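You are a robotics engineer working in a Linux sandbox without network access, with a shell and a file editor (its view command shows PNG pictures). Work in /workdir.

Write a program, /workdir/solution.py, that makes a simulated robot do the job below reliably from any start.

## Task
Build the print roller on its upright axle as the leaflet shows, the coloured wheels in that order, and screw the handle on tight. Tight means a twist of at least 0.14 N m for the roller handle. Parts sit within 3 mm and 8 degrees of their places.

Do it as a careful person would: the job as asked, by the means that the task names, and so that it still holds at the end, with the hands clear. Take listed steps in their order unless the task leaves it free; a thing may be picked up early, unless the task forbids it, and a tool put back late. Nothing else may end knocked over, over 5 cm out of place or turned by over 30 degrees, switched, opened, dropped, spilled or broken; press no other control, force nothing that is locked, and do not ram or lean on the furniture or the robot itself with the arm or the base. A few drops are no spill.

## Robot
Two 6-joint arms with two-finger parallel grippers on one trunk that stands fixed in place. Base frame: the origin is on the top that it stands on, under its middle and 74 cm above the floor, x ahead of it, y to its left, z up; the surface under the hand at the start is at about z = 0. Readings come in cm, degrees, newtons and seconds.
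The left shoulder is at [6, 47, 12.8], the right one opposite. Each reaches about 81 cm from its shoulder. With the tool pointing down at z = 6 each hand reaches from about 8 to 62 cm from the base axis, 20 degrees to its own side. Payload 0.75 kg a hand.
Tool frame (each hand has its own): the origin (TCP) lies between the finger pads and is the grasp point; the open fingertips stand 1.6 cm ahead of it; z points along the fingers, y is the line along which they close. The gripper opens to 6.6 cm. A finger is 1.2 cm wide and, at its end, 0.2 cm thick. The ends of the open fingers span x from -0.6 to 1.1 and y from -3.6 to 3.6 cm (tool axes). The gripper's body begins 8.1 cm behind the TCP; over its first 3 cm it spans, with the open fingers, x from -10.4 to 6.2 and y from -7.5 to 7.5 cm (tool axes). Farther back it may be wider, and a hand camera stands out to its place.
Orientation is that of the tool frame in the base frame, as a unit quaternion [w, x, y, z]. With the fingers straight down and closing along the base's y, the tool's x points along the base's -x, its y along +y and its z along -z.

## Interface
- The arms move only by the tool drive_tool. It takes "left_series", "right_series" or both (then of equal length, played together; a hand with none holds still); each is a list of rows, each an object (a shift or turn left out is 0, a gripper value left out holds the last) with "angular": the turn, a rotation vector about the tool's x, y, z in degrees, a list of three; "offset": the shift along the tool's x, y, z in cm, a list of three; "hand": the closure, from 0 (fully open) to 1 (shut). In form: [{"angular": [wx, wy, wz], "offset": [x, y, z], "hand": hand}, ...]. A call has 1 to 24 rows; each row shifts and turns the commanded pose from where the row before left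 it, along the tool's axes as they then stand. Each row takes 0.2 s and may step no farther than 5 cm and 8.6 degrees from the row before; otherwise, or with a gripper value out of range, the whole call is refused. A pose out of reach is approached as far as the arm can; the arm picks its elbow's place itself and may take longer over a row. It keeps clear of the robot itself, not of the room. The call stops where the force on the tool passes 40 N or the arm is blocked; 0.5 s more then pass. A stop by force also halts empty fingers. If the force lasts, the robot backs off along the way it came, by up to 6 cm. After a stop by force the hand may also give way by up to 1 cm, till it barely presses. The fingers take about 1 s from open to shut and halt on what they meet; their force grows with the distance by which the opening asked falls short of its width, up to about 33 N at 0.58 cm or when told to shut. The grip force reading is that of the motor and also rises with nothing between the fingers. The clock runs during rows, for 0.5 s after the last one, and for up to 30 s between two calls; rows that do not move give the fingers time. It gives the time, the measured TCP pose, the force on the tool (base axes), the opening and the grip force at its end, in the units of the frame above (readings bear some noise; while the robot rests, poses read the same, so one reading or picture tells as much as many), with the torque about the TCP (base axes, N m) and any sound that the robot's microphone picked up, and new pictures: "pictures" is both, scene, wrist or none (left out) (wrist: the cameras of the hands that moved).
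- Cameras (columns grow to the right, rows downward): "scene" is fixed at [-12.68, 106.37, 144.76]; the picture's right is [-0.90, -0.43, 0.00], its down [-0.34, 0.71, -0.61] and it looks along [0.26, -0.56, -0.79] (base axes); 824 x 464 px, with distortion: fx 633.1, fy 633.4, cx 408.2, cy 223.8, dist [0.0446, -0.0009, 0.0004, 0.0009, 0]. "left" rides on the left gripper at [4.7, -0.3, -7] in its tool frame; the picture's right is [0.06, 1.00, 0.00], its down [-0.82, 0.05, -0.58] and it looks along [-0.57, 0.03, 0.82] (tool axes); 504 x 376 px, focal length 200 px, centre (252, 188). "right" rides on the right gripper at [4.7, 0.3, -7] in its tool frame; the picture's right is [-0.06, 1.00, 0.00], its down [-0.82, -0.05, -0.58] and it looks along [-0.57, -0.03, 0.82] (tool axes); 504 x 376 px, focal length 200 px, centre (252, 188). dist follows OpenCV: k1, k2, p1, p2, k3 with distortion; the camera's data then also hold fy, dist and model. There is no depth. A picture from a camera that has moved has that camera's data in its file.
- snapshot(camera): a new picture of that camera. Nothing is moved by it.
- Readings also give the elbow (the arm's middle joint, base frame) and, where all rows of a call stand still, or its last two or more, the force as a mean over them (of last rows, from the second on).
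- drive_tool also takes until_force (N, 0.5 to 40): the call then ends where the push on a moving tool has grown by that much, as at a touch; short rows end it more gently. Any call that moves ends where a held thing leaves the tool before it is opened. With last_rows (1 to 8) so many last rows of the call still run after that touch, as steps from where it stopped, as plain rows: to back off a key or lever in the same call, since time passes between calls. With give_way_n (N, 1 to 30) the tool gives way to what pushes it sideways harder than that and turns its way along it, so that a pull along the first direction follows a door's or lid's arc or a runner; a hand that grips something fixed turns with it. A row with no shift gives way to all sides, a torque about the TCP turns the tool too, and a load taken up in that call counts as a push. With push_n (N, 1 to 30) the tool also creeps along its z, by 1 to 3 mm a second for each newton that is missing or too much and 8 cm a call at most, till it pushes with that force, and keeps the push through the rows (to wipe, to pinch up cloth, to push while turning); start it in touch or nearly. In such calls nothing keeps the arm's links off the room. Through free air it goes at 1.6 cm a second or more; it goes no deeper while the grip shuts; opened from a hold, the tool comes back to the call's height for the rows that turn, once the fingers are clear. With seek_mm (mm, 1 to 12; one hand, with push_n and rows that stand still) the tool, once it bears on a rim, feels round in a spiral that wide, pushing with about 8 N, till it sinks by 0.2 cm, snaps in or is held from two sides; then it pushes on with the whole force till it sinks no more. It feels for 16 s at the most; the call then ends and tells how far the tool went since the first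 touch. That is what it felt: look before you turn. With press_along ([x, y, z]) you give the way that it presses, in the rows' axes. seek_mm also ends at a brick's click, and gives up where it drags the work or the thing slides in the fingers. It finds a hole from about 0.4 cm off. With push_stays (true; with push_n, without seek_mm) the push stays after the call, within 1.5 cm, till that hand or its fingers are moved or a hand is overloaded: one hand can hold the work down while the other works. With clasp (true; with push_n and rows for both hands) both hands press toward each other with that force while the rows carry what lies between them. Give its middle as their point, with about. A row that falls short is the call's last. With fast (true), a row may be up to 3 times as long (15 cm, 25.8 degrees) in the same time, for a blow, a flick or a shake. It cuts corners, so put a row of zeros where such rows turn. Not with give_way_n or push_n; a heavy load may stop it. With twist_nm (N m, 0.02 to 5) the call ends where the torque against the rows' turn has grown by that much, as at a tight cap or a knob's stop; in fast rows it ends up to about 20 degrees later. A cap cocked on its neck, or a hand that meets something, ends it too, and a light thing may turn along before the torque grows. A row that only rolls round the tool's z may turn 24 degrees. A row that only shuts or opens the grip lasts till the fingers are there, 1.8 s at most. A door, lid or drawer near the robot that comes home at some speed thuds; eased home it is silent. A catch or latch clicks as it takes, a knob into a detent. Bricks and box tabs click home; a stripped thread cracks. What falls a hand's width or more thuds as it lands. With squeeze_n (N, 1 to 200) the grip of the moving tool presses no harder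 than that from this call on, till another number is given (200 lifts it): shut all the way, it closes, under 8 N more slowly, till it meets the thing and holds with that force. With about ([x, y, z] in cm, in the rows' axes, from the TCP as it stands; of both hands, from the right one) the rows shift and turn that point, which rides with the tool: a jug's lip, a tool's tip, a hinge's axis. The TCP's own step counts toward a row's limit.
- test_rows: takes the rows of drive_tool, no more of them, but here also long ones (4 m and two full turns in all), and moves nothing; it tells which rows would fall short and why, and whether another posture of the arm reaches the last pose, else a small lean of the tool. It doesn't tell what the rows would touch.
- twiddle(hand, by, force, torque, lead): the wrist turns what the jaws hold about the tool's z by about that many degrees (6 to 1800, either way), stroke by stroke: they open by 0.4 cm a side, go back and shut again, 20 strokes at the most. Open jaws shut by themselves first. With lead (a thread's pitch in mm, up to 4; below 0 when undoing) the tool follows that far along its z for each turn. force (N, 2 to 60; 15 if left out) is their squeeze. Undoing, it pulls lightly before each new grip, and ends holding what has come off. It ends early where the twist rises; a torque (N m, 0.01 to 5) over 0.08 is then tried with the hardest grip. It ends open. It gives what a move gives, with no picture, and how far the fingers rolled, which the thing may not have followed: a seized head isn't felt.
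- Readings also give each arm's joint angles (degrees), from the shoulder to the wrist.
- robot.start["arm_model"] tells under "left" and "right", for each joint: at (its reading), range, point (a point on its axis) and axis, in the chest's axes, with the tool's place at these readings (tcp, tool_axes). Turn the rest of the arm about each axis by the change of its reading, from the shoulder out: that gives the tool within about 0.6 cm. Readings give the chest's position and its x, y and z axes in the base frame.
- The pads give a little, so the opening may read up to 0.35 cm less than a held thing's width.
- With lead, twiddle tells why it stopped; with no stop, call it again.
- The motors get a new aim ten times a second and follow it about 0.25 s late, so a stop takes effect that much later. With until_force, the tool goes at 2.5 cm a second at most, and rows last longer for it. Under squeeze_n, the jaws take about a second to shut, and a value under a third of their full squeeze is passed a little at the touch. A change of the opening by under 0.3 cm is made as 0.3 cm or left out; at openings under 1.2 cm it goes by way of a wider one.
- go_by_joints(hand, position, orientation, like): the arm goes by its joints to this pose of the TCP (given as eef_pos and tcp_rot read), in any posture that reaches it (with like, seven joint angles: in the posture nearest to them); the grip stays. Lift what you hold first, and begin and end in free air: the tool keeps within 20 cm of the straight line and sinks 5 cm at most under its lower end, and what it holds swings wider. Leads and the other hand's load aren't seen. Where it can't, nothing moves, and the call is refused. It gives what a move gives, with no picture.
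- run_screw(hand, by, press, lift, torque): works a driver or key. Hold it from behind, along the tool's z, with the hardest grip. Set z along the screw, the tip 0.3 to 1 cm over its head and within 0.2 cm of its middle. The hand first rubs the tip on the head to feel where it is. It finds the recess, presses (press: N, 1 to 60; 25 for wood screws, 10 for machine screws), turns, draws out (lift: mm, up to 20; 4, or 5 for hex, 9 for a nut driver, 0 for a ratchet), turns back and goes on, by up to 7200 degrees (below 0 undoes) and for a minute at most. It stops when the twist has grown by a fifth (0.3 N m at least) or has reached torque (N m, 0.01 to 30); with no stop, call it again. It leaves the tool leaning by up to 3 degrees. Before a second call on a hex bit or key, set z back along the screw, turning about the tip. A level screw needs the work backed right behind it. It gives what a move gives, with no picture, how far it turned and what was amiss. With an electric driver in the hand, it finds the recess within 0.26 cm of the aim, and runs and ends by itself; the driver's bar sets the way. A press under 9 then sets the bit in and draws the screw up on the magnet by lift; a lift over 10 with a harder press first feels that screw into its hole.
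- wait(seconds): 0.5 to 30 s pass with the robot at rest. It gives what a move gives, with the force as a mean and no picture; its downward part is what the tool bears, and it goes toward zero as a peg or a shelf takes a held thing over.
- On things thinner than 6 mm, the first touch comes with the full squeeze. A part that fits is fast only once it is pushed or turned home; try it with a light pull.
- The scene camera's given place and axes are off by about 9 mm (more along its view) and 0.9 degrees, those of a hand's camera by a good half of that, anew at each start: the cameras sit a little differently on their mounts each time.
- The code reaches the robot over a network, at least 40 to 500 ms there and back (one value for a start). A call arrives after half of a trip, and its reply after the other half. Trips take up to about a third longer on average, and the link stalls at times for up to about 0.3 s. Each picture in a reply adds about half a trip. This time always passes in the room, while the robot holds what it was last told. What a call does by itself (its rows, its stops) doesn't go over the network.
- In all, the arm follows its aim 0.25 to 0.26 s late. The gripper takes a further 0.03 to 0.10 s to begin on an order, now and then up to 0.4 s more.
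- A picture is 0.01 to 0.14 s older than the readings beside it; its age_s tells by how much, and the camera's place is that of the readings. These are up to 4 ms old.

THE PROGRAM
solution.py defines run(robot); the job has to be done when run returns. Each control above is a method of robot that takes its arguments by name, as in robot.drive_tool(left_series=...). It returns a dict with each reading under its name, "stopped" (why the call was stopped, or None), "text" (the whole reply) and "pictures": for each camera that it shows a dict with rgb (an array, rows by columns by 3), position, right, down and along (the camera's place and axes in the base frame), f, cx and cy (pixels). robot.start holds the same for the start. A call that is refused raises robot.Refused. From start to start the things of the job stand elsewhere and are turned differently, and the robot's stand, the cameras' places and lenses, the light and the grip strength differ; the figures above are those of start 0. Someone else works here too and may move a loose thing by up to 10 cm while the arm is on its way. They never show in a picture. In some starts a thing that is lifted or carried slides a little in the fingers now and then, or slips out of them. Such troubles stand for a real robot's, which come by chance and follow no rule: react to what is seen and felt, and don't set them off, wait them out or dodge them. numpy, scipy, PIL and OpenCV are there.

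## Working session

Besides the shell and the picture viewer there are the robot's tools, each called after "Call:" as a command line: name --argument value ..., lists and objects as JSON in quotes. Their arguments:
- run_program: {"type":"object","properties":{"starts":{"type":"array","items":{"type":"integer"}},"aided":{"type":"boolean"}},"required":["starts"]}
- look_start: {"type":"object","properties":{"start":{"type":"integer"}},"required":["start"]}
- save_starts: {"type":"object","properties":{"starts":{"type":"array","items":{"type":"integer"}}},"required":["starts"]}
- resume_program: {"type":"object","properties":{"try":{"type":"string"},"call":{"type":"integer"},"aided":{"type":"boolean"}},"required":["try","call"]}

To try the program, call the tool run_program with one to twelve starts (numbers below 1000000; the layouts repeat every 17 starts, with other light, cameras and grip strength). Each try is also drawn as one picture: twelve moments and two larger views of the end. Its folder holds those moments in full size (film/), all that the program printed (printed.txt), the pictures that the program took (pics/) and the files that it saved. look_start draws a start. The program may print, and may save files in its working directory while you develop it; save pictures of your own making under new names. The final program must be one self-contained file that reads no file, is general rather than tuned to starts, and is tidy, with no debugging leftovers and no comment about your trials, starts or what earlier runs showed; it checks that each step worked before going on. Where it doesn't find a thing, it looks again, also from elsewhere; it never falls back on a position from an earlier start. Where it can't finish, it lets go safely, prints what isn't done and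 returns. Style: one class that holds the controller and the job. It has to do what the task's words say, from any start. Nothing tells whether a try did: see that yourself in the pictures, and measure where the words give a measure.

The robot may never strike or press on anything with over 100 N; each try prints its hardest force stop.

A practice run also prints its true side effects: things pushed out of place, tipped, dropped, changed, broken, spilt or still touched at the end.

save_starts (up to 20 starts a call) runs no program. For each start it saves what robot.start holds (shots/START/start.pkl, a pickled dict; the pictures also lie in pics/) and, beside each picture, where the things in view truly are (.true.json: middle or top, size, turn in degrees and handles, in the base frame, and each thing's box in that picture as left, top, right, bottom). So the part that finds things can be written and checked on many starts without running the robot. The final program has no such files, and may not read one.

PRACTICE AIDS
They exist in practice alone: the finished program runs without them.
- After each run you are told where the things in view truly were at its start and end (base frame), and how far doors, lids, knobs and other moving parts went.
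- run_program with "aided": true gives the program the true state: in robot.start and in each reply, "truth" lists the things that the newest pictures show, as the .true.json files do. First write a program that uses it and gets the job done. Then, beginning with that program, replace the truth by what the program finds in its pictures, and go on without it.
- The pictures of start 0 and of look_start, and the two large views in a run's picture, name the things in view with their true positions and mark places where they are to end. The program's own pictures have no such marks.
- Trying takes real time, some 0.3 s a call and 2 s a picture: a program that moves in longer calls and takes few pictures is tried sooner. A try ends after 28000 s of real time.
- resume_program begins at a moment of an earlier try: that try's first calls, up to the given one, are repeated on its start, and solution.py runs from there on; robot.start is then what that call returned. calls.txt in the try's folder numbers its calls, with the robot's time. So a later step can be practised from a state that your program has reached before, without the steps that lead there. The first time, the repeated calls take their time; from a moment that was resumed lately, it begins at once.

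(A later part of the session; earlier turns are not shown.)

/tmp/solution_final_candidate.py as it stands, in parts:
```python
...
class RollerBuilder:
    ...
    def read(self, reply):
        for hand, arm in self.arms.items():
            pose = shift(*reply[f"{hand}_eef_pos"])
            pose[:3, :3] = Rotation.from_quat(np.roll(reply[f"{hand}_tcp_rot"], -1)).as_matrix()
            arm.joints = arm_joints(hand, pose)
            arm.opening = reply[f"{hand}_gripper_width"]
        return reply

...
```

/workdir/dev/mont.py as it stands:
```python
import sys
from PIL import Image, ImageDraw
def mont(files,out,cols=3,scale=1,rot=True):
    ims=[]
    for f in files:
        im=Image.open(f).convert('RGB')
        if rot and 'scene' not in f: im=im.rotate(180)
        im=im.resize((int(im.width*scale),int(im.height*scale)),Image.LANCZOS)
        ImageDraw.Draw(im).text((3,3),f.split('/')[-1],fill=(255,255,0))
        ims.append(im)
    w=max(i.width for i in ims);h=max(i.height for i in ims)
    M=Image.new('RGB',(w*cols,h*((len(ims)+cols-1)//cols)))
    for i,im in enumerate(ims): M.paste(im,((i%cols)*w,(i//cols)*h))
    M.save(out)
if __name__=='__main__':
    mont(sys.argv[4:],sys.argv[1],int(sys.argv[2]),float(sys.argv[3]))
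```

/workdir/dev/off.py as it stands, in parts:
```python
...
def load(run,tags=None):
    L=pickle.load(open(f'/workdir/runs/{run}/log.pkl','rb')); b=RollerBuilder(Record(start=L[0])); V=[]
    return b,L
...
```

View /tmp/m500.png

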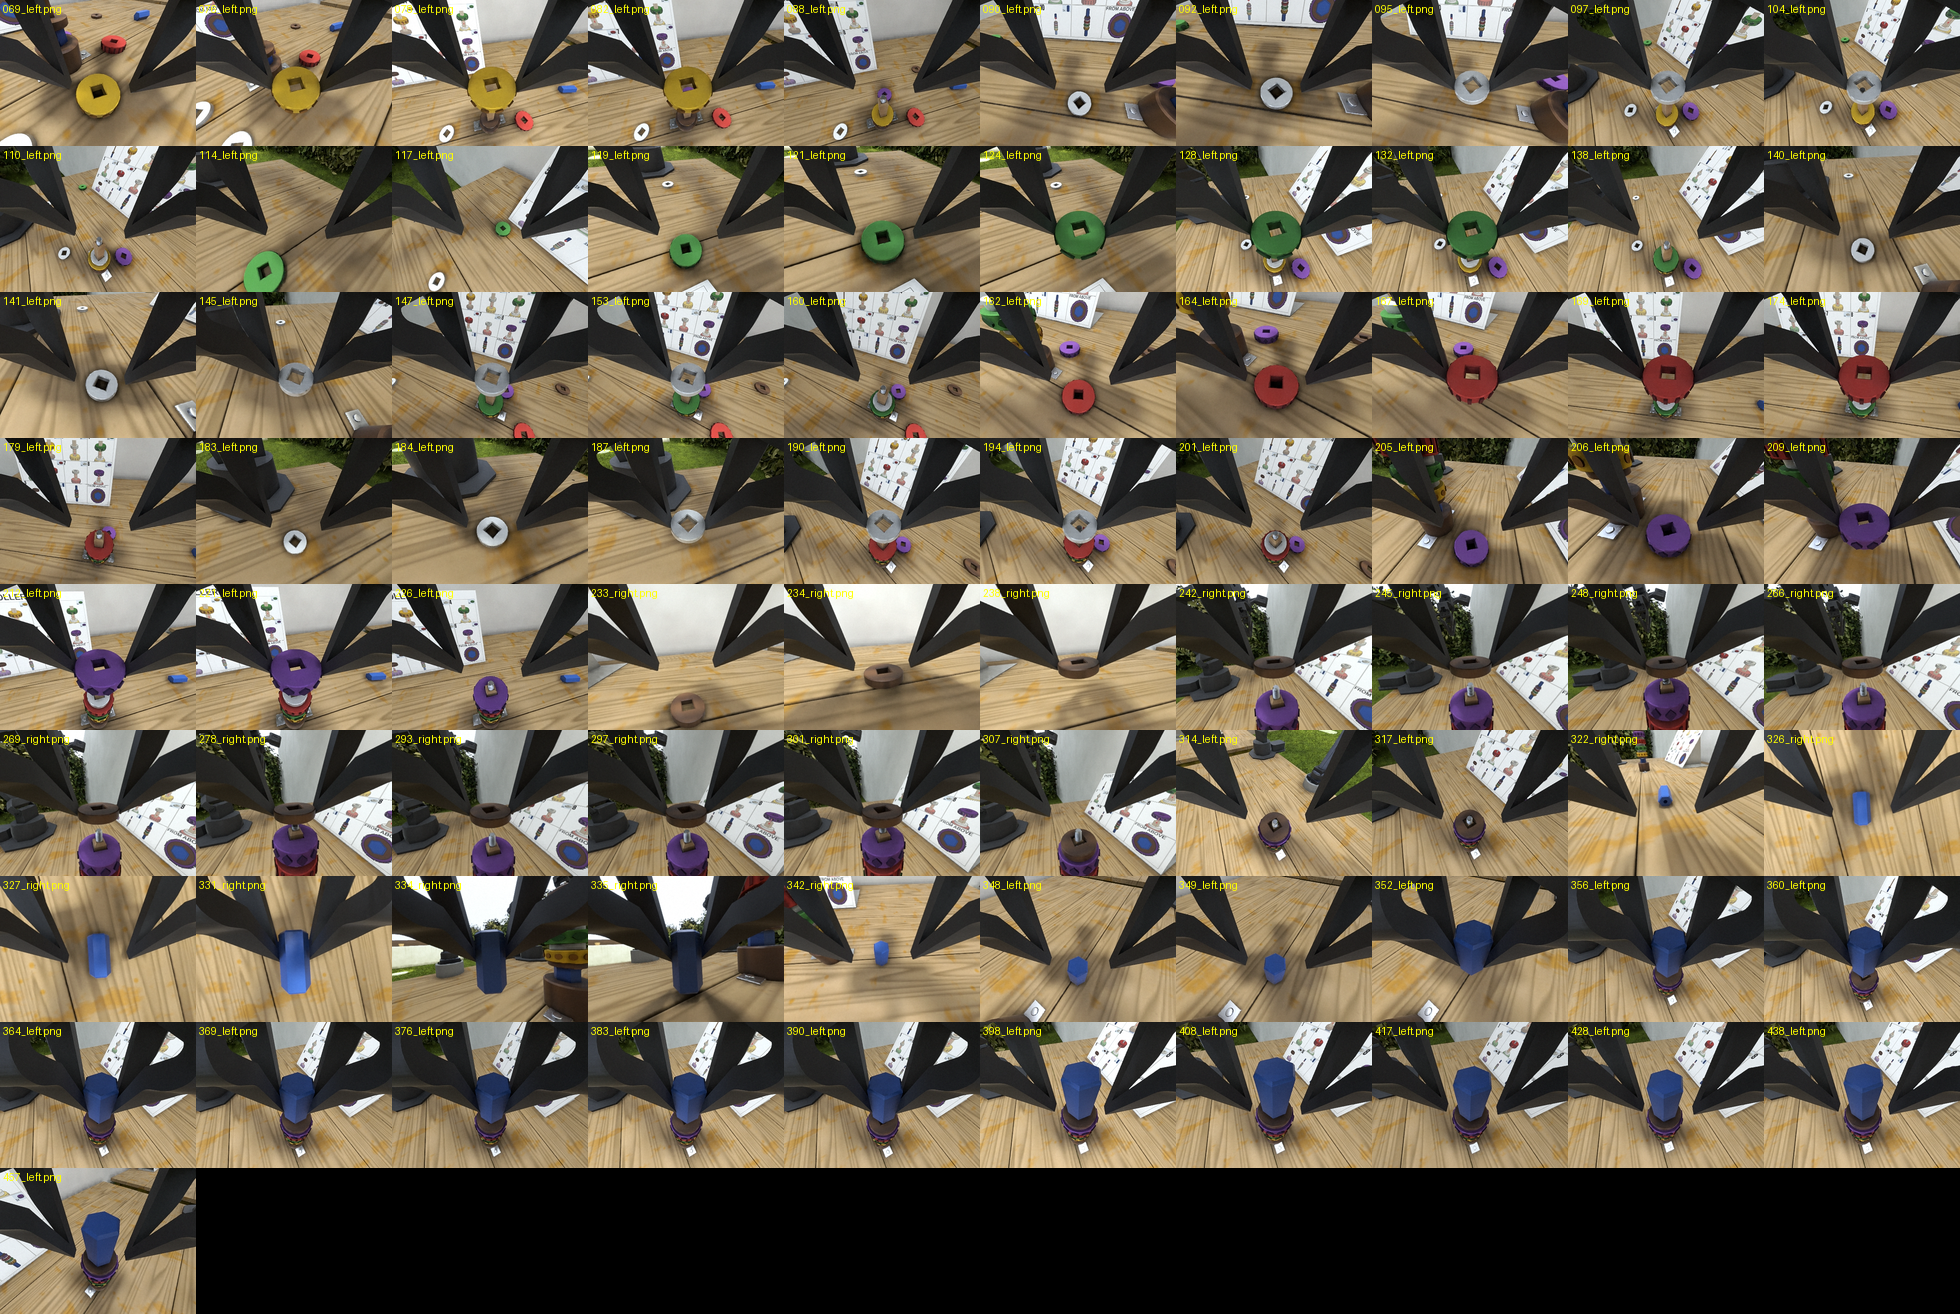

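View /tmp/m506.png

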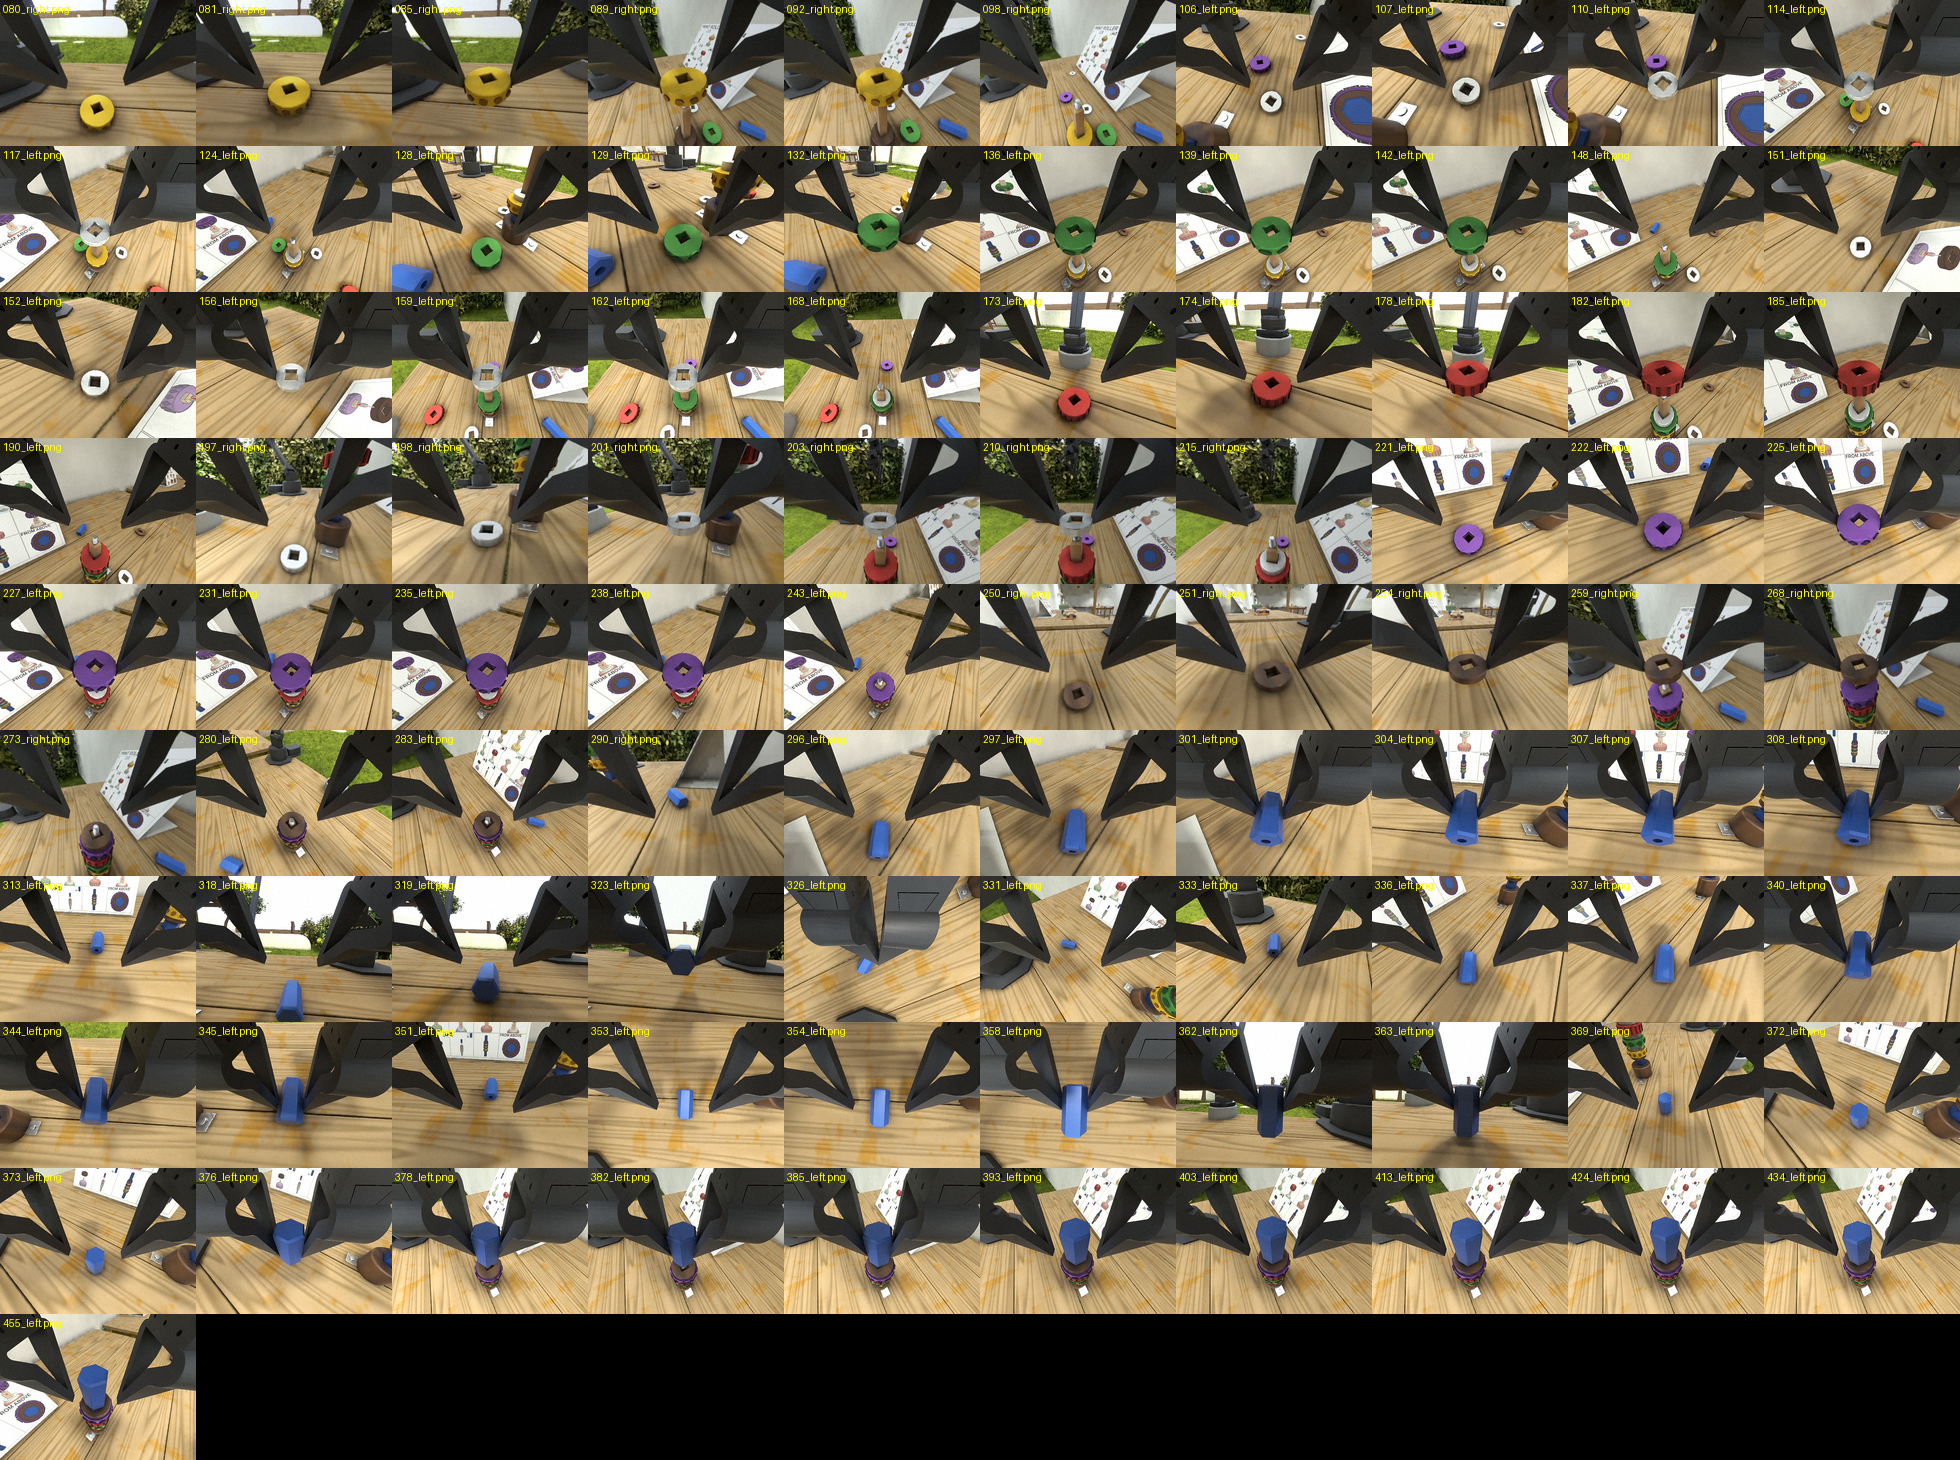

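```bash
cd /workdir && python dev/mont.py /tmp/mh.png 14 0.28 $(for s in 501 503 504 510 511; do ls runs/036_start$s/pics/*.png | tail -n 34 | head -n 28; done); python - <<'E'
import json,glob,os,sys
sys.path.insert(0,'dev')
from mont import mont
# picture ranges of discs that took more than the usual six pictures
rng={'501':(23,29+0),'503':(35,42),'503b':(54,61),'508':(29,36),'508b':(66,73),'501b':(47,54),'505':(23,30),'510':(59,66)}
files=[]
for k,(a,b) in rng.items():
    fs=sorted(glob.glob(f'/workdir/runs/036_start{k[:3]}/pics/*.png'))
    files+=fs[a:a+7]
mont(files,'/tmp/md.png',14,0.28)
E
```

```text
(no output)
```

View /tmp/mh.png

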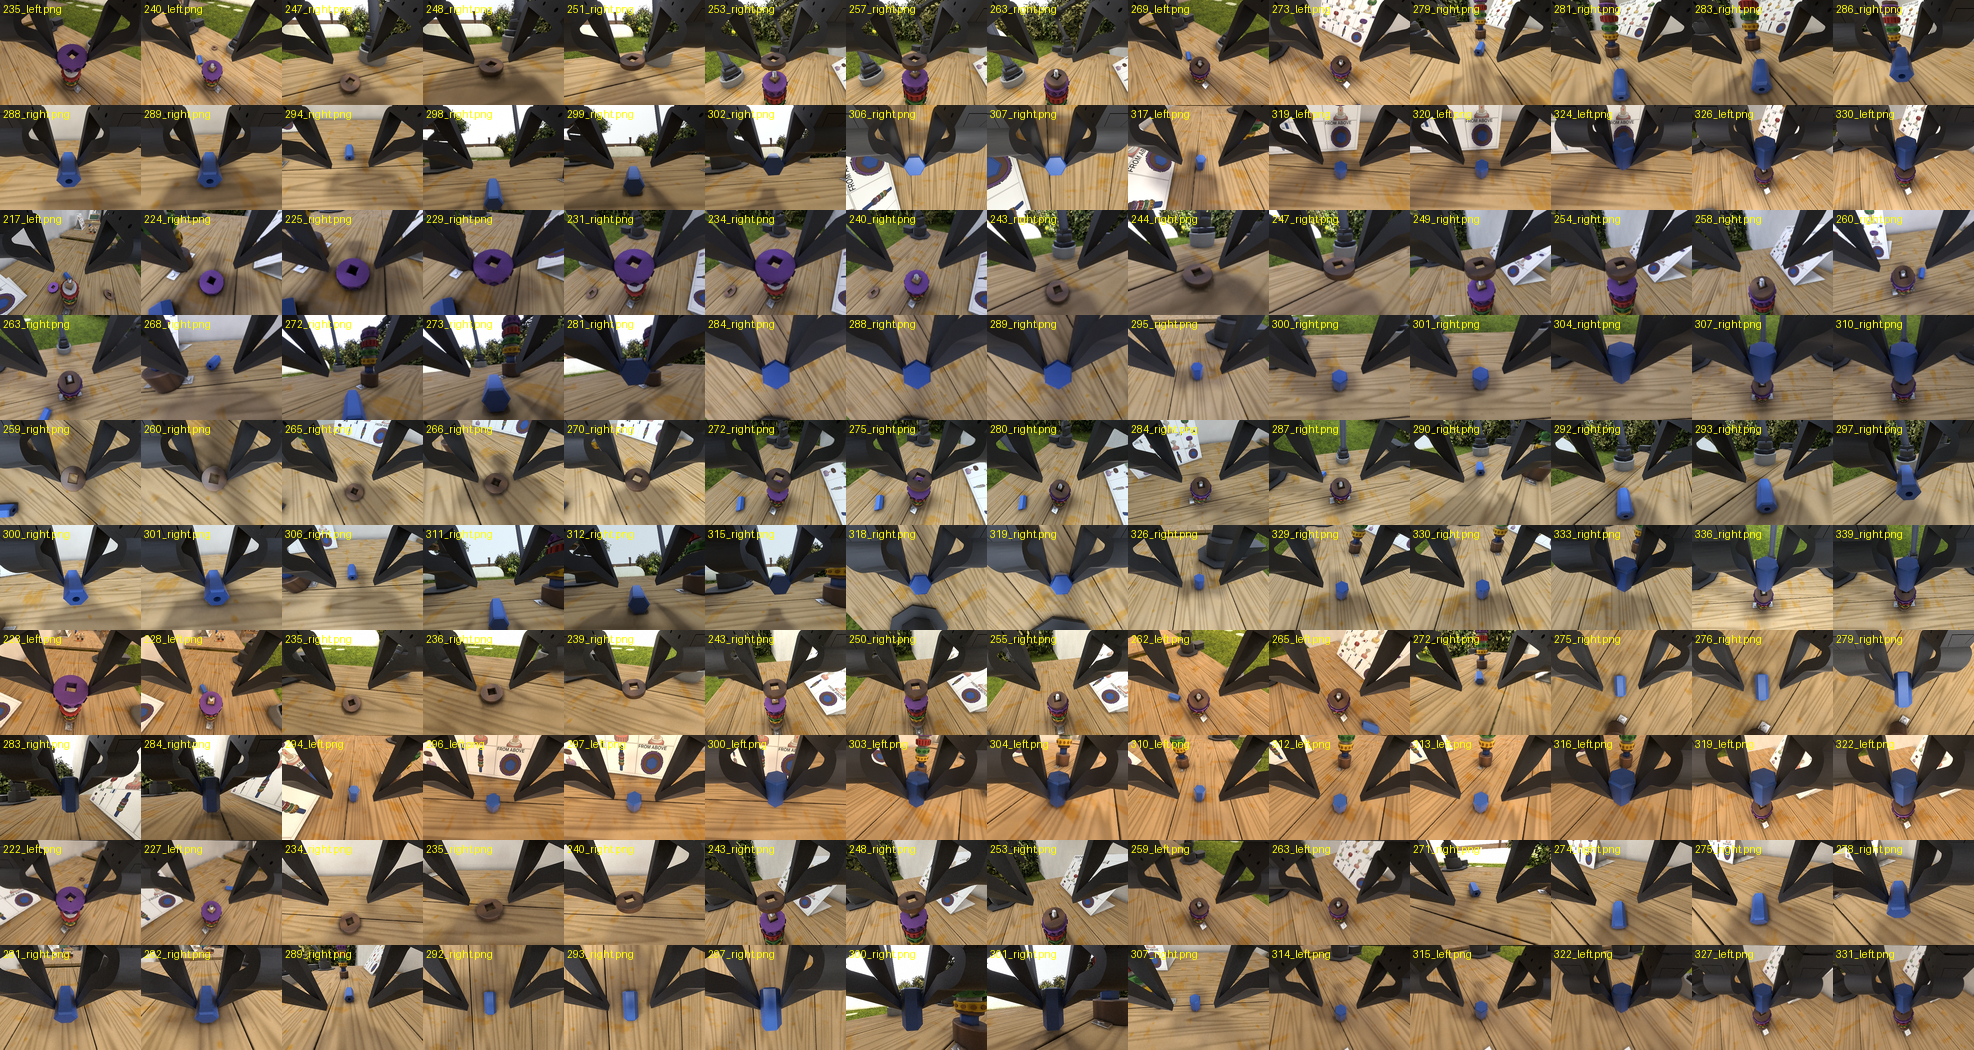

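View /tmp/md.png

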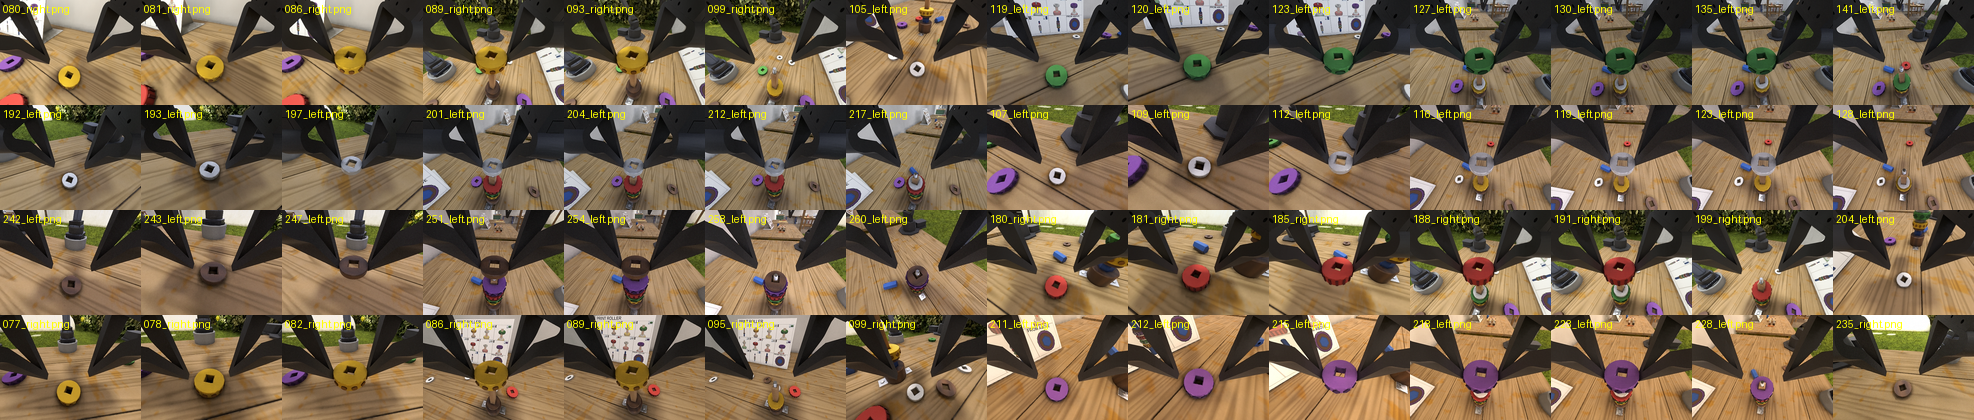

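```bash
cd /workdir && python - <<'E'
import ast,re
src=open('solution.py').read()
t=ast.parse(src)
names=set()
for n in ast.walk(t):
    if isinstance(n,(ast.FunctionDef,ast.ClassDef)): names.add(n.name)
    if isinstance(n,ast.alias): names.add(n.asname or n.name)
for n in t.body:
    if isinstance(n,ast.Assign):
        for x in ast.walk(n.targets[0]):
            if isinstance(x,ast.Name): names.add(x.id)
print('used once only:',[n for n in names if len(re.findall(r'\b'+n+r'\b',src))<2])
print('file access / truth:',re.findall(r'\bopen\(|pickle|np\.load|imread|imwrite|"truth"',src))
E
cmp solution.py /tmp/solution_final_candidate.py && echo same
```

```text
used once only: ['__init__']
file access / truth: []
same
```

Call:
run_program --starts '[512,513,514,515,516,7001,23456,90210,314159,555555,777001,999983]'

```text
start 512: the program ran to its end; ended at 810 s after 342 calls; force stops 0; side effects: none; picture: runs/037_start512/film.png
truly, at the start (base frame, cm): dot print wheel middle [9.1, -6.2, 0.8], turned 53.0 degrees; spacer middle [35.4, 17.3, 0.5], turned -109.0 degrees; leaf print wheel middle [16.5, 3.5, 0.8], turned 96.0 degrees; spacer middle [20.6, 30.1, 0.5], turned -151.0 degrees; bar print wheel middle [32.3, -22.5, 0.8], turned 68.0 degrees; spacer middle [45.7, 40.3, 0.5], turned 105.0 degrees; diamond print wheel middle [28.7, 27.4, 0.8], turned -149.0 degrees; end disc middle [33.8, -8.1, 0.5], turned 21.0 degrees; roller handle middle [42.3, 9.6, 1.3], turned -33.0 degrees; roller axle middle [31.0, 8.0, 9.6], turned -90.0 degrees; leaflet middle [62.6, 25.3, 13.3], turned -99.0 degrees
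truly, at the end (base frame, cm): dot print wheel middle [31.0, 8.0, 7.9], turned -4.0 degrees; leaf print wheel middle [31.0, 8.0, 10.4], turned 176.0 degrees; bar print wheel middle [31.0, 8.0, 12.9], turned -94.0 degrees; diamond print wheel middle [31.0, 8.0, 15.3], turned 175.0 degrees; end disc middle [31.0, 8.0, 16.6], turned -4.0 degrees; roller handle middle [31.0, 8.0, 19.9], turned -153.0 degrees; roller axle middle [31.0, 8.0, 9.6], turned -94.0 degrees; leaflet middle [62.6, 25.3, 13.3], turned -99.0 degrees
The roller is built and its handle is tight.

start 513: the program ran to its end; ended at 673 s after 304 calls; force stops 0; side effects: none; picture: runs/037_start513/film.png
truly, at the start (base frame, cm): dot print wheel middle [11.1, 11.4, 0.8], turned 85.0 degrees; spacer middle [36.6, 27.4, 0.5], turned -165.0 degrees; leaf print wheel middle [4.8, 31.2, 0.8], turned -138.0 degrees; spacer middle [26.4, 28.6, 0.5], turned 43.0 degrees; bar print wheel middle [22.8, -4.6, 0.8], turned -6.0 degrees; spacer middle [40.8, 15.0, 0.5], turned -156.0 degrees; diamond print wheel middle [32.5, 16.2, 0.8], turned -45.0 degrees; end disc middle [37.7, 5.9, 0.5], turned 10.0 degrees; roller handle middle [24.6, -26.5, 1.3], turned 0.0 degrees; roller axle middle [26.0, 8.0, 9.6], turned -90.0 degrees; leaflet middle [58.3, 31.1, 13.3], turned -100.0 degrees
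truly, at the end (base frame, cm): dot print wheel middle [26.0, 8.0, 7.9], turned 175.0 degrees; spacer middle [26.0, 8.0, 9.1], turned 176.0 degrees; leaf print wheel middle [26.0, 8.0, 10.4], turned -7.0 degrees; spacer middle [26.0, 8.0, 11.6], turned 86.0 degrees; bar print wheel middle [26.0, 8.0, 12.9], turned -4.0 degrees; spacer middle [26.0, 8.0, 14.1], turned 176.0 degrees; diamond print wheel middle [26.0, 8.0, 15.3], turned -94.0 degrees; end disc middle [26.0, 8.0, 16.6], turned -5.0 degrees; roller handle middle [26.0, 8.0, 19.9], turned -95.0 degrees; leaflet middle [58.3, 31.1, 13.3], turned -100.0 degrees; roller axle middle [26.0, 8.0, 9.6], turned -94.0 degrees
The roller is built and its handle is tight.

start 514: the program ran to its end; ended at 809 s after 349 calls; force stops 0; side effects: none; picture: runs/037_start514/film.png
truly, at the start (base frame, cm): dot print wheel middle [24.8, -28.0, 0.8], turned 70.0 degrees; spacer middle [19.6, 27.2, 0.5], turned -158.0 degrees; leaf print wheel middle [25.9, 16.3, 0.8], turned 74.0 degrees; spacer middle [44.2, 10.3, 0.5], turned -10.0 degrees; bar print wheel middle [12.9, 5.7, 0.8], turned -133.0 degrees; spacer middle [27.9, 32.1, 0.5], turned 132.0 degrees; diamond print wheel middle [31.3, -5.3, 0.8], turned -66.0 degrees; end disc middle [25.8, -19.9, 0.5], turned -107.0 degrees; roller handle middle [20.3, -3.8, 1.3], turned 82.0 degrees; roller axle middle [26.0, 8.0, 9.6], turned -90.0 degrees; leaflet middle [59.8, 21.8, 13.3], turned -86.0 degrees
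truly, at the end (base frame, cm): dot print wheel middle [26.0, 8.0, 7.9], turned -95.0 degrees; leaf print wheel middle [26.0, 8.0, 10.4], turned -4.0 degrees; bar print wheel middle [26.0, 8.0, 12.9], turned -94.0 degrees; diamond print wheel middle [26.0, 8.0, 15.3], turned -94.0 degrees; end disc middle [26.0, 8.0, 16.6], turned 176.0 degrees; roller handle middle [26.0, 8.0, 19.9], turned -33.0 degrees; roller axle middle [26.0, 8.0, 9.6], turned -94.0 degrees; leaflet middle [59.8, 21.8, 13.3], turned -86.0 degrees
The roller is built and its handle is tight.

start 515: the program ran to its end; ended at 760 s after 325 calls; force stops 0; side effects: none; picture: runs/037_start515/film.png
truly, at the start (base frame, cm): dot print wheel middle [25.5, 18.8, 0.8], turned 5.0 degrees; spacer middle [31.4, 48.3, 0.5], turned 171.0 degrees; leaf print wheel middle [34.6, 7.1, 0.8], turned -60.0 degrees; spacer middle [10.4, 30.0, 0.5], turned 167.0 degrees; bar print wheel middle [26.0, -6.5, 0.8], turned 59.0 degrees; spacer middle [30.1, 41.7, 0.5], turned 111.0 degrees; diamond print wheel middle [10.2, 4.4, 0.8], turned -82.0 degrees; end disc middle [10.0, -30.6, 0.5], turned 56.0 degrees; roller handle middle [44.6, -14.2, 1.3], turned -19.0 degrees; roller axle middle [21.0, 8.0, 9.6], turned -90.0 degrees; leaflet middle [52.1, 30.1, 13.3], turned -95.0 degrees
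truly, at the end (base frame, cm): dot print wheel middle [21.0, 8.0, 7.9], turned 176.0 degrees; leaf print wheel middle [21.0, 8.0, 10.4], turned 85.0 degrees; bar print wheel middle [21.0, 8.0, 12.9], turned -4.0 degrees; diamond print wheel middle [21.0, 8.0, 15.3], turned -4.0 degrees; end disc middle [21.0, 8.0, 16.6], turned -3.0 degrees; roller handle middle [21.0, 8.0, 19.9], turned 26.0 degrees; leaflet middle [52.1, 30.1, 13.3], turned -95.0 degrees; roller axle middle [21.0, 8.0, 9.6], turned -94.0 degrees
The roller is built and its handle is tight.

start 516: the program ran to its end; ended at 846 s after 354 calls; force stops 0; side effects: none; picture: runs/037_start516/film.png
truly, at the start (base frame, cm): dot print wheel middle [15.7, -12.6, 0.8], turned -6.0 degrees; spacer middle [40.5, 5.1, 0.5], turned -47.0 degrees; leaf print wheel middle [31.9, 15.4, 0.8], turned -137.0 degrees; spacer middle [43.5, 26.8, 0.5], turned 112.0 degrees; bar print wheel middle [19.2, 14.2, 0.8], turned 45.0 degrees; spacer middle [34.5, 45.0, 0.5], turned -131.0 degrees; diamond print wheel middle [42.2, 15.4, 0.8], turned 55.0 degrees; end disc middle [22.2, -20.6, 0.5], turned 65.0 degrees; roller handle middle [38.9, -7.3, 1.3], turned 125.0 degrees; roller axle middle [31.0, -2.0, 9.6], turned -90.0 degrees; leaflet middle [58.9, 10.5, 13.3], turned -92.0 degrees
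truly, at the end (base frame, cm): dot print wheel middle [31.0, -2.0, 7.9], turned -95.0 degrees; spacer middle [31.0, -2.0, 14.1], turned -5.0 degrees; leaf print wheel middle [31.0, -2.0, 10.4], turned 175.0 degrees; spacer middle [31.0, -2.0, 11.6], turned -96.0 degrees; bar print wheel middle [31.0, -2.0, 12.9], turned 175.0 degrees; spacer middle [31.0, -2.0, 9.1], turned -5.0 degrees; diamond print wheel middle [31.0, -2.0, 15.3], turned -5.0 degrees; end disc middle [31.0, -2.0, 16.6], turned 85.0 degrees; roller handle middle [31.0, -2.0, 19.9], turned 86.0 degrees
The roller is built and its handle is tight.

start 7001: the program ran to its end; ended at 830 s after 368 calls; force stops 0; side effects: none; picture: runs/037_start7001/film.png
truly, at the start (base frame, cm): dot print wheel middle [51.5, -21.9, 0.8], turned 159.0 degrees; spacer middle [34.2, 13.4, 0.5], turned 29.0 degrees; leaf print wheel middle [16.8, -3.4, 0.8], turned 124.0 degrees; spacer middle [20.5, 27.1, 0.5], turned -133.0 degrees; bar print wheel middle [5.5, -23.4, 0.8], turned -142.0 degrees; spacer middle [25.6, 13.0, 0.5], turned -151.0 degrees; diamond print wheel middle [45.0, -2.1, 0.8], turned 56.0 degrees; end disc middle [21.6, -27.3, 0.5], turned 156.0 degrees; roller handle middle [34.4, -20.4, 1.3], turned -121.0 degrees; roller axle middle [31.0, -2.0, 9.6], turned -90.0 degrees
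truly, at the end (base frame, cm): dot print wheel middle [31.0, -2.0, 7.9], turned 176.0 degrees; spacer middle [31.0, -2.0, 11.6], turned -5.0 degrees; leaf print wheel middle [31.0, -2.0, 10.4], turned 86.0 degrees; spacer middle [31.0, -2.0, 9.1], turned 176.0 degrees; bar print wheel middle [31.0, -2.0, 12.9], turned 87.0 degrees; spacer middle [31.0, -2.0, 14.1], turned 173.0 degrees; diamond print wheel middle [31.0, -2.0, 15.3], turned 86.0 degrees; end disc middle [31.0, -2.0, 16.6], turned -4.0 degrees; roller handle middle [31.0, -2.0, 19.9], turned -33.0 degrees
The roller is built and its handle is tight.

start 23456: the program ran to its end; ended at 902 s after 368 calls; force stops 0; side effects: none; picture: runs/037_start23456/film.png
truly, at the start (base frame, cm): dot print wheel middle [13.3, -25.0, 0.8], turned -62.0 degrees; spacer middle [26.3, 1.2, 0.5], turned 102.0 degrees; leaf print wheel middle [38.6, 7.3, 0.8], turned -97.0 degrees; spacer middle [37.6, 16.4, 0.5], turned -19.0 degrees; bar print wheel middle [13.9, 5.6, 0.8], turned -32.0 degrees; spacer middle [41.7, 42.3, 0.5], turned 44.0 degrees; diamond print wheel middle [32.3, 24.8, 0.8], turned 26.0 degrees; end disc middle [32.7, -18.4, 0.5], turned -74.0 degrees; roller handle middle [49.0, 3.0, 1.3], turned -53.0 degrees; roller axle middle [31.0, 8.0, 9.6], turned -90.0 degrees; leaflet middle [57.2, 31.6, 13.3], turned -93.0 degrees
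truly, at the end (base frame, cm): dot print wheel middle [31.0, 8.0, 7.9], turned 176.0 degrees; spacer middle [31.0, 8.0, 14.1], turned 85.0 degrees; leaf print wheel middle [31.0, 8.0, 10.4], turned -4.0 degrees; bar print wheel middle [31.0, 8.0, 12.9], turned 85.0 degrees; diamond print wheel middle [31.0, 8.0, 15.3], turned -5.0 degrees; end disc middle [31.0, 8.0, 16.6], turned 85.0 degrees; roller handle middle [31.0, 8.0, 19.9], turned 145.0 degrees; leaflet middle [57.2, 31.6, 13.3], turned -93.0 degrees; roller axle middle [31.0, 8.0, 9.6], turned -94.0 degrees
The roller is built and its handle is tight.

start 90210: the program ran to its end; ended at 850 s after 371 calls; force stops 0; side effects: none; picture: runs/037_start90210/film.png
truly, at the start (base frame, cm): dot print wheel middle [43.5, -11.8, 0.8], turned 6.0 degrees; spacer middle [20.3, 22.3, 0.5], turned -97.0 degrees; leaf print wheel middle [15.7, 9.3, 0.8], turned -12.0 degrees; spacer middle [29.8, 35.7, 0.5], turned -49.0 degrees; bar print wheel middle [33.0, -6.8, 0.8], turned -94.0 degrees; spacer middle [28.5, 21.3, 0.5], turned 68.0 degrees; diamond print wheel middle [37.8, 4.6, 0.8], turned 91.0 degrees; end disc middle [8.1, -10.6, 0.5], turned -141.0 degrees; roller handle middle [22.0, -10.0, 1.3], turned 62.0 degrees; roller axle middle [26.0, 3.0, 9.6], turned -90.0 degrees; leaflet middle [55.7, 28.6, 13.3], turned -82.0 degrees
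truly, at the end (base frame, cm): dot print wheel middle [26.0, 3.0, 7.9], turned 86.0 degrees; spacer middle [26.0, 3.0, 9.1], turned 176.0 degrees; leaf print wheel middle [26.0, 3.0, 10.4], turned -4.0 degrees; spacer middle [26.0, 3.0, 11.6], turned 176.0 degrees; bar print wheel middle [26.0, 3.0, 12.9], turned 176.0 degrees; spacer middle [26.0, 3.0, 14.1], turned -3.0 degrees; diamond print wheel middle [26.0, 3.0, 15.3], turned -4.0 degrees; end disc middle [26.0, 3.0, 16.6], turned 176.0 degrees; roller handle middle [26.0, 3.0, 19.9], turned -35.0 degrees; leaflet middle [55.7, 28.6, 13.3], turned -82.0 degrees; roller axle middle [26.0, 3.0, 9.6], turned -93.0 degrees
The roller is built and its handle is tight.

start 314159: the program ran to its end; ended at 730 s after 321 calls; force stops 0; side effects: none; picture: runs/037_start314159/film.png
truly, at the start (base frame, cm): dot print wheel middle [40.3, -29.8, 0.8], turned -20.0 degrees; spacer middle [13.3, 29.6, 0.5], turned -148.0 degrees; leaf print wheel middle [38.1, 27.5, 0.8], turned 125.0 degrees; spacer middle [24.1, 11.8, 0.5], turned -25.0 degrees; bar print wheel middle [20.5, -6.0, 0.8], turned 88.0 degrees; spacer middle [27.8, 39.4, 0.5], turned 122.0 degrees; diamond print wheel middle [34.3, -5.9, 0.8], turned -59.0 degrees; end disc middle [30.2, 18.7, 0.5], turned -65.0 degrees; roller handle middle [55.3, -23.8, 1.3], turned -148.0 degrees; roller axle middle [31.0, 8.0, 9.6], turned -90.0 degrees; leaflet middle [60.9, 31.5, 13.3], turned -91.0 degrees
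truly, at the end (base frame, cm): dot print wheel middle [31.0, 8.0, 7.9], turned -95.0 degrees; leaf print wheel middle [31.0, 8.0, 10.4], turned 85.0 degrees; bar print wheel middle [31.0, 8.0, 12.9], turned 175.0 degrees; diamond print wheel middle [31.0, 8.0, 15.3], turned -94.0 degrees; end disc middle [31.0, 8.0, 16.6], turned -94.0 degrees; roller handle middle [31.0, 8.0, 19.9], turned -34.0 degrees; leaflet middle [60.9, 31.5, 13.3], turned -91.0 degrees; roller axle middle [31.0, 8.0, 9.6], turned -94.0 degrees
The roller is built and its handle is tight.

start 555555: the program ran to its end; ended at 750 s after 339 calls; force stops 0; side effects: none; picture: runs/037_start555555/film.png
truly, at the start (base frame, cm): dot print wheel middle [24.2, -1.7, 0.8], turned -24.0 degrees; spacer middle [38.4, -10.2, 0.5], turned -1.0 degrees; leaf print wheel middle [14.4, 20.8, 0.8], turned -88.0 degrees; spacer middle [41.4, 7.2, 0.5], turned -49.0 degrees; bar print wheel middle [39.0, -19.0, 0.8], turned 115.0 degrees; spacer middle [33.6, 27.7, 0.5], turned -103.0 degrees; diamond print wheel middle [17.8, -16.6, 0.8], turned 16.0 degrees; end disc middle [41.8, -3.6, 0.5], turned -45.0 degrees; roller handle middle [19.2, -23.5, 1.3], turned 6.0 degrees; roller axle middle [31.0, -12.0, 9.6], turned -90.0 degrees
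truly, at the end (base frame, cm): dot print wheel middle [31.0, -12.0, 7.9], turned 176.0 degrees; spacer middle [31.0, -12.0, 14.1], turned 176.0 degrees; leaf print wheel middle [31.0, -12.0, 10.4], turned -5.0 degrees; bar print wheel middle [31.0, -12.0, 12.9], turned 86.0 degrees; spacer middle [31.0, -12.0, 11.6], turned 85.0 degrees; diamond print wheel middle [31.0, -12.0, 15.3], turned 176.0 degrees; end disc middle [31.0, -12.0, 16.6], turned -94.0 degrees; roller handle middle [31.0, -12.0, 19.9], turned 86.0 degrees; roller axle middle [31.0, -12.0, 9.6], turned -94.0 degrees
The roller is built and its handle is tight.

start 777001: the program ran to its end; ended at 746 s after 331 calls; force stops 0; side effects: none; picture: runs/037_start777001/film.png
truly, at the start (base frame, cm): dot print wheel middle [40.3, -29.8, 0.8], turned -20.0 degrees; spacer middle [13.3, 29.6, 0.5], turned -148.0 degrees; leaf print wheel middle [38.1, 27.5, 0.8], turned 125.0 degrees; spacer middle [24.1, 11.8, 0.5], turned -25.0 degrees; bar print wheel middle [20.5, -6.0, 0.8], turned 88.0 degrees; spacer middle [27.8, 39.4, 0.5], turned 122.0 degrees; diamond print wheel middle [34.3, -5.9, 0.8], turned -59.0 degrees; end disc middle [30.2, 18.7, 0.5], turned -65.0 degrees; roller handle middle [55.3, -23.8, 1.3], turned -148.0 degrees; roller axle middle [31.0, 8.0, 9.6], turned -90.0 degrees
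truly, at the end (base frame, cm): dot print wheel middle [31.0, 8.0, 7.9], turned -95.0 degrees; leaf print wheel middle [31.0, 8.0, 10.4], turned 86.0 degrees; bar print wheel middle [31.0, 8.0, 12.9], turned 176.0 degrees; diamond print wheel middle [31.0, 8.0, 15.3], turned -94.0 degrees; end disc middle [31.0, 8.0, 16.6], turned -96.0 degrees; roller handle middle [31.0, 8.0, 19.9], turned 85.0 degrees; leaflet middle [60.9, 31.5, 13.3], turned -91.0 degrees; roller axle middle [31.0, 8.0, 9.6], turned -94.0 degrees
The roller is built and its handle is tight.

start 999983: the program ran to its end; ended at 852 s after 340 calls; force stops 0; side effects: none; picture: runs/037_start999983/film.png
truly, at the start (base frame, cm): dot print wheel middle [41.3, -26.2, 0.8], turned -62.0 degrees; spacer middle [32.5, 37.9, 0.5], turned -61.0 degrees; leaf print wheel middle [28.2, 27.0, 0.8], turned -41.0 degrees; spacer middle [21.4, 43.8, 0.5], turned -16.0 degrees; bar print wheel middle [33.5, -4.7, 0.8], turned -56.0 degrees; spacer middle [24.0, 50.7, 0.5], turned 79.0 degrees; diamond print wheel middle [37.1, 26.3, 0.8], turned -118.0 degrees; end disc middle [20.1, -7.9, 0.5], turned 157.0 degrees; roller handle middle [43.2, 6.4, 1.3], turned -119.0 degrees; roller axle middle [26.0, 8.0, 9.6], turned -90.0 degrees; leaflet middle [59.3, 19.8, 13.3], turned -94.0 degrees
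truly, at the end (base frame, cm): dot print wheel middle [26.0, 8.0, 7.9], turned -4.0 degrees; leaf print wheel middle [26.0, 8.0, 10.4], turned 176.0 degrees; bar print wheel middle [26.0, 8.0, 12.9], turned -94.0 degrees; diamond print wheel middle [26.0, 8.0, 15.3], turned 86.0 degrees; end disc middle [26.0, 8.0, 16.6], turned 88.0 degrees; roller handle middle [26.0, 8.0, 19.9], turned -97.0 degrees; roller axle middle [26.0, 8.0, 9.6], turned -94.0 degrees; leaflet middle [59.3, 19.8, 13.3], turned -94.0 degrees
The roller is built and its handle is tight.
```

```bash
cd /workdir && python - <<'E'
import json,glob,os
for d in sorted(glob.glob('/workdir/runs/037_*')):
    out=[]
    for f in sorted(glob.glob(d+'/pics/*.json'))[3:]:
        p=json.load(open(f))['position']
        out.append(os.path.basename(f)[4].upper() if p[2]<13.5 else '.')
    print(d.split('start')[1].rjust(7),''.join(out), open(d+'/calls.txt').read().count('snapshot'))
E
```

```text
  23456 ....................RRR......L.....L.....L....LLL...RRR....L....RRR.....R.L..L.LLL.L............ 10
 314159 ....................RRR....L.....L.....L....LLL....L.....L.....L......R..R.R.RRR............ 10
    512 ....................RRR....L....LLL....L....RRR....L.....L.....L......L.L..LL.L.LL............ 10
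    513 ...................LLL....L....LLL....L.....LL....L.....L.....L......R.R.RRR............ 10
    514 ....................RRR....L.....L.....L....LLL....L.....L....RRR.....RRRRRR.RRR.R............ 10
    515 ....................L.....L.....L.....L.....L.....L....LLL...RRR.....R.R.RR............ 10
    516 .....................R.....L.....L.....L.....L.....L.....L......R..........R..RR.R..R............ 10
 555555 .....................R....RRR...LLL...LLL....R....RRR....R.....R......R.R.RR............ 10
   7001 .....................R.....L..L....RRR....L....RRR......L....RRR....R...R........R.RR............ 10
 777001 ....................RRR....L.....L.....L....LL..L....LLL....L.....L......R.R.RR............ 10
  90210 .....................R.....L.....L.....L.....RR....L.....L....RRR.....RRRRRRRRRR.R............... 13
 999983 ....................RRR......L.....L.....L.....L.....L.L.....L....RRR.....RRRR.R............ 10
```

```bash
cd /workdir && python - <<'E'
import glob,sys
sys.path.insert(0,'dev')
from mont import mont
rng=[('23456',20,14),('23456',71,14),('314159',68,14),('512',68,14),('516',63,14),('516',77,14),('7001',25,14),('7001',47,14),('7001',66,14),('777001',42,14),('999983',20,14),('999983',51,14),('90210',70,14),('514',68,14)]
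files=[]
for k,a,n in rng:
    fs=sorted(glob.glob(f'/workdir/runs/037_start{k}/pics/*.png'))[3:]
    files+=fs[a:a+n]
mont(files,'/tmp/md.png',14,0.28)
E
```

```text
(no output)
```

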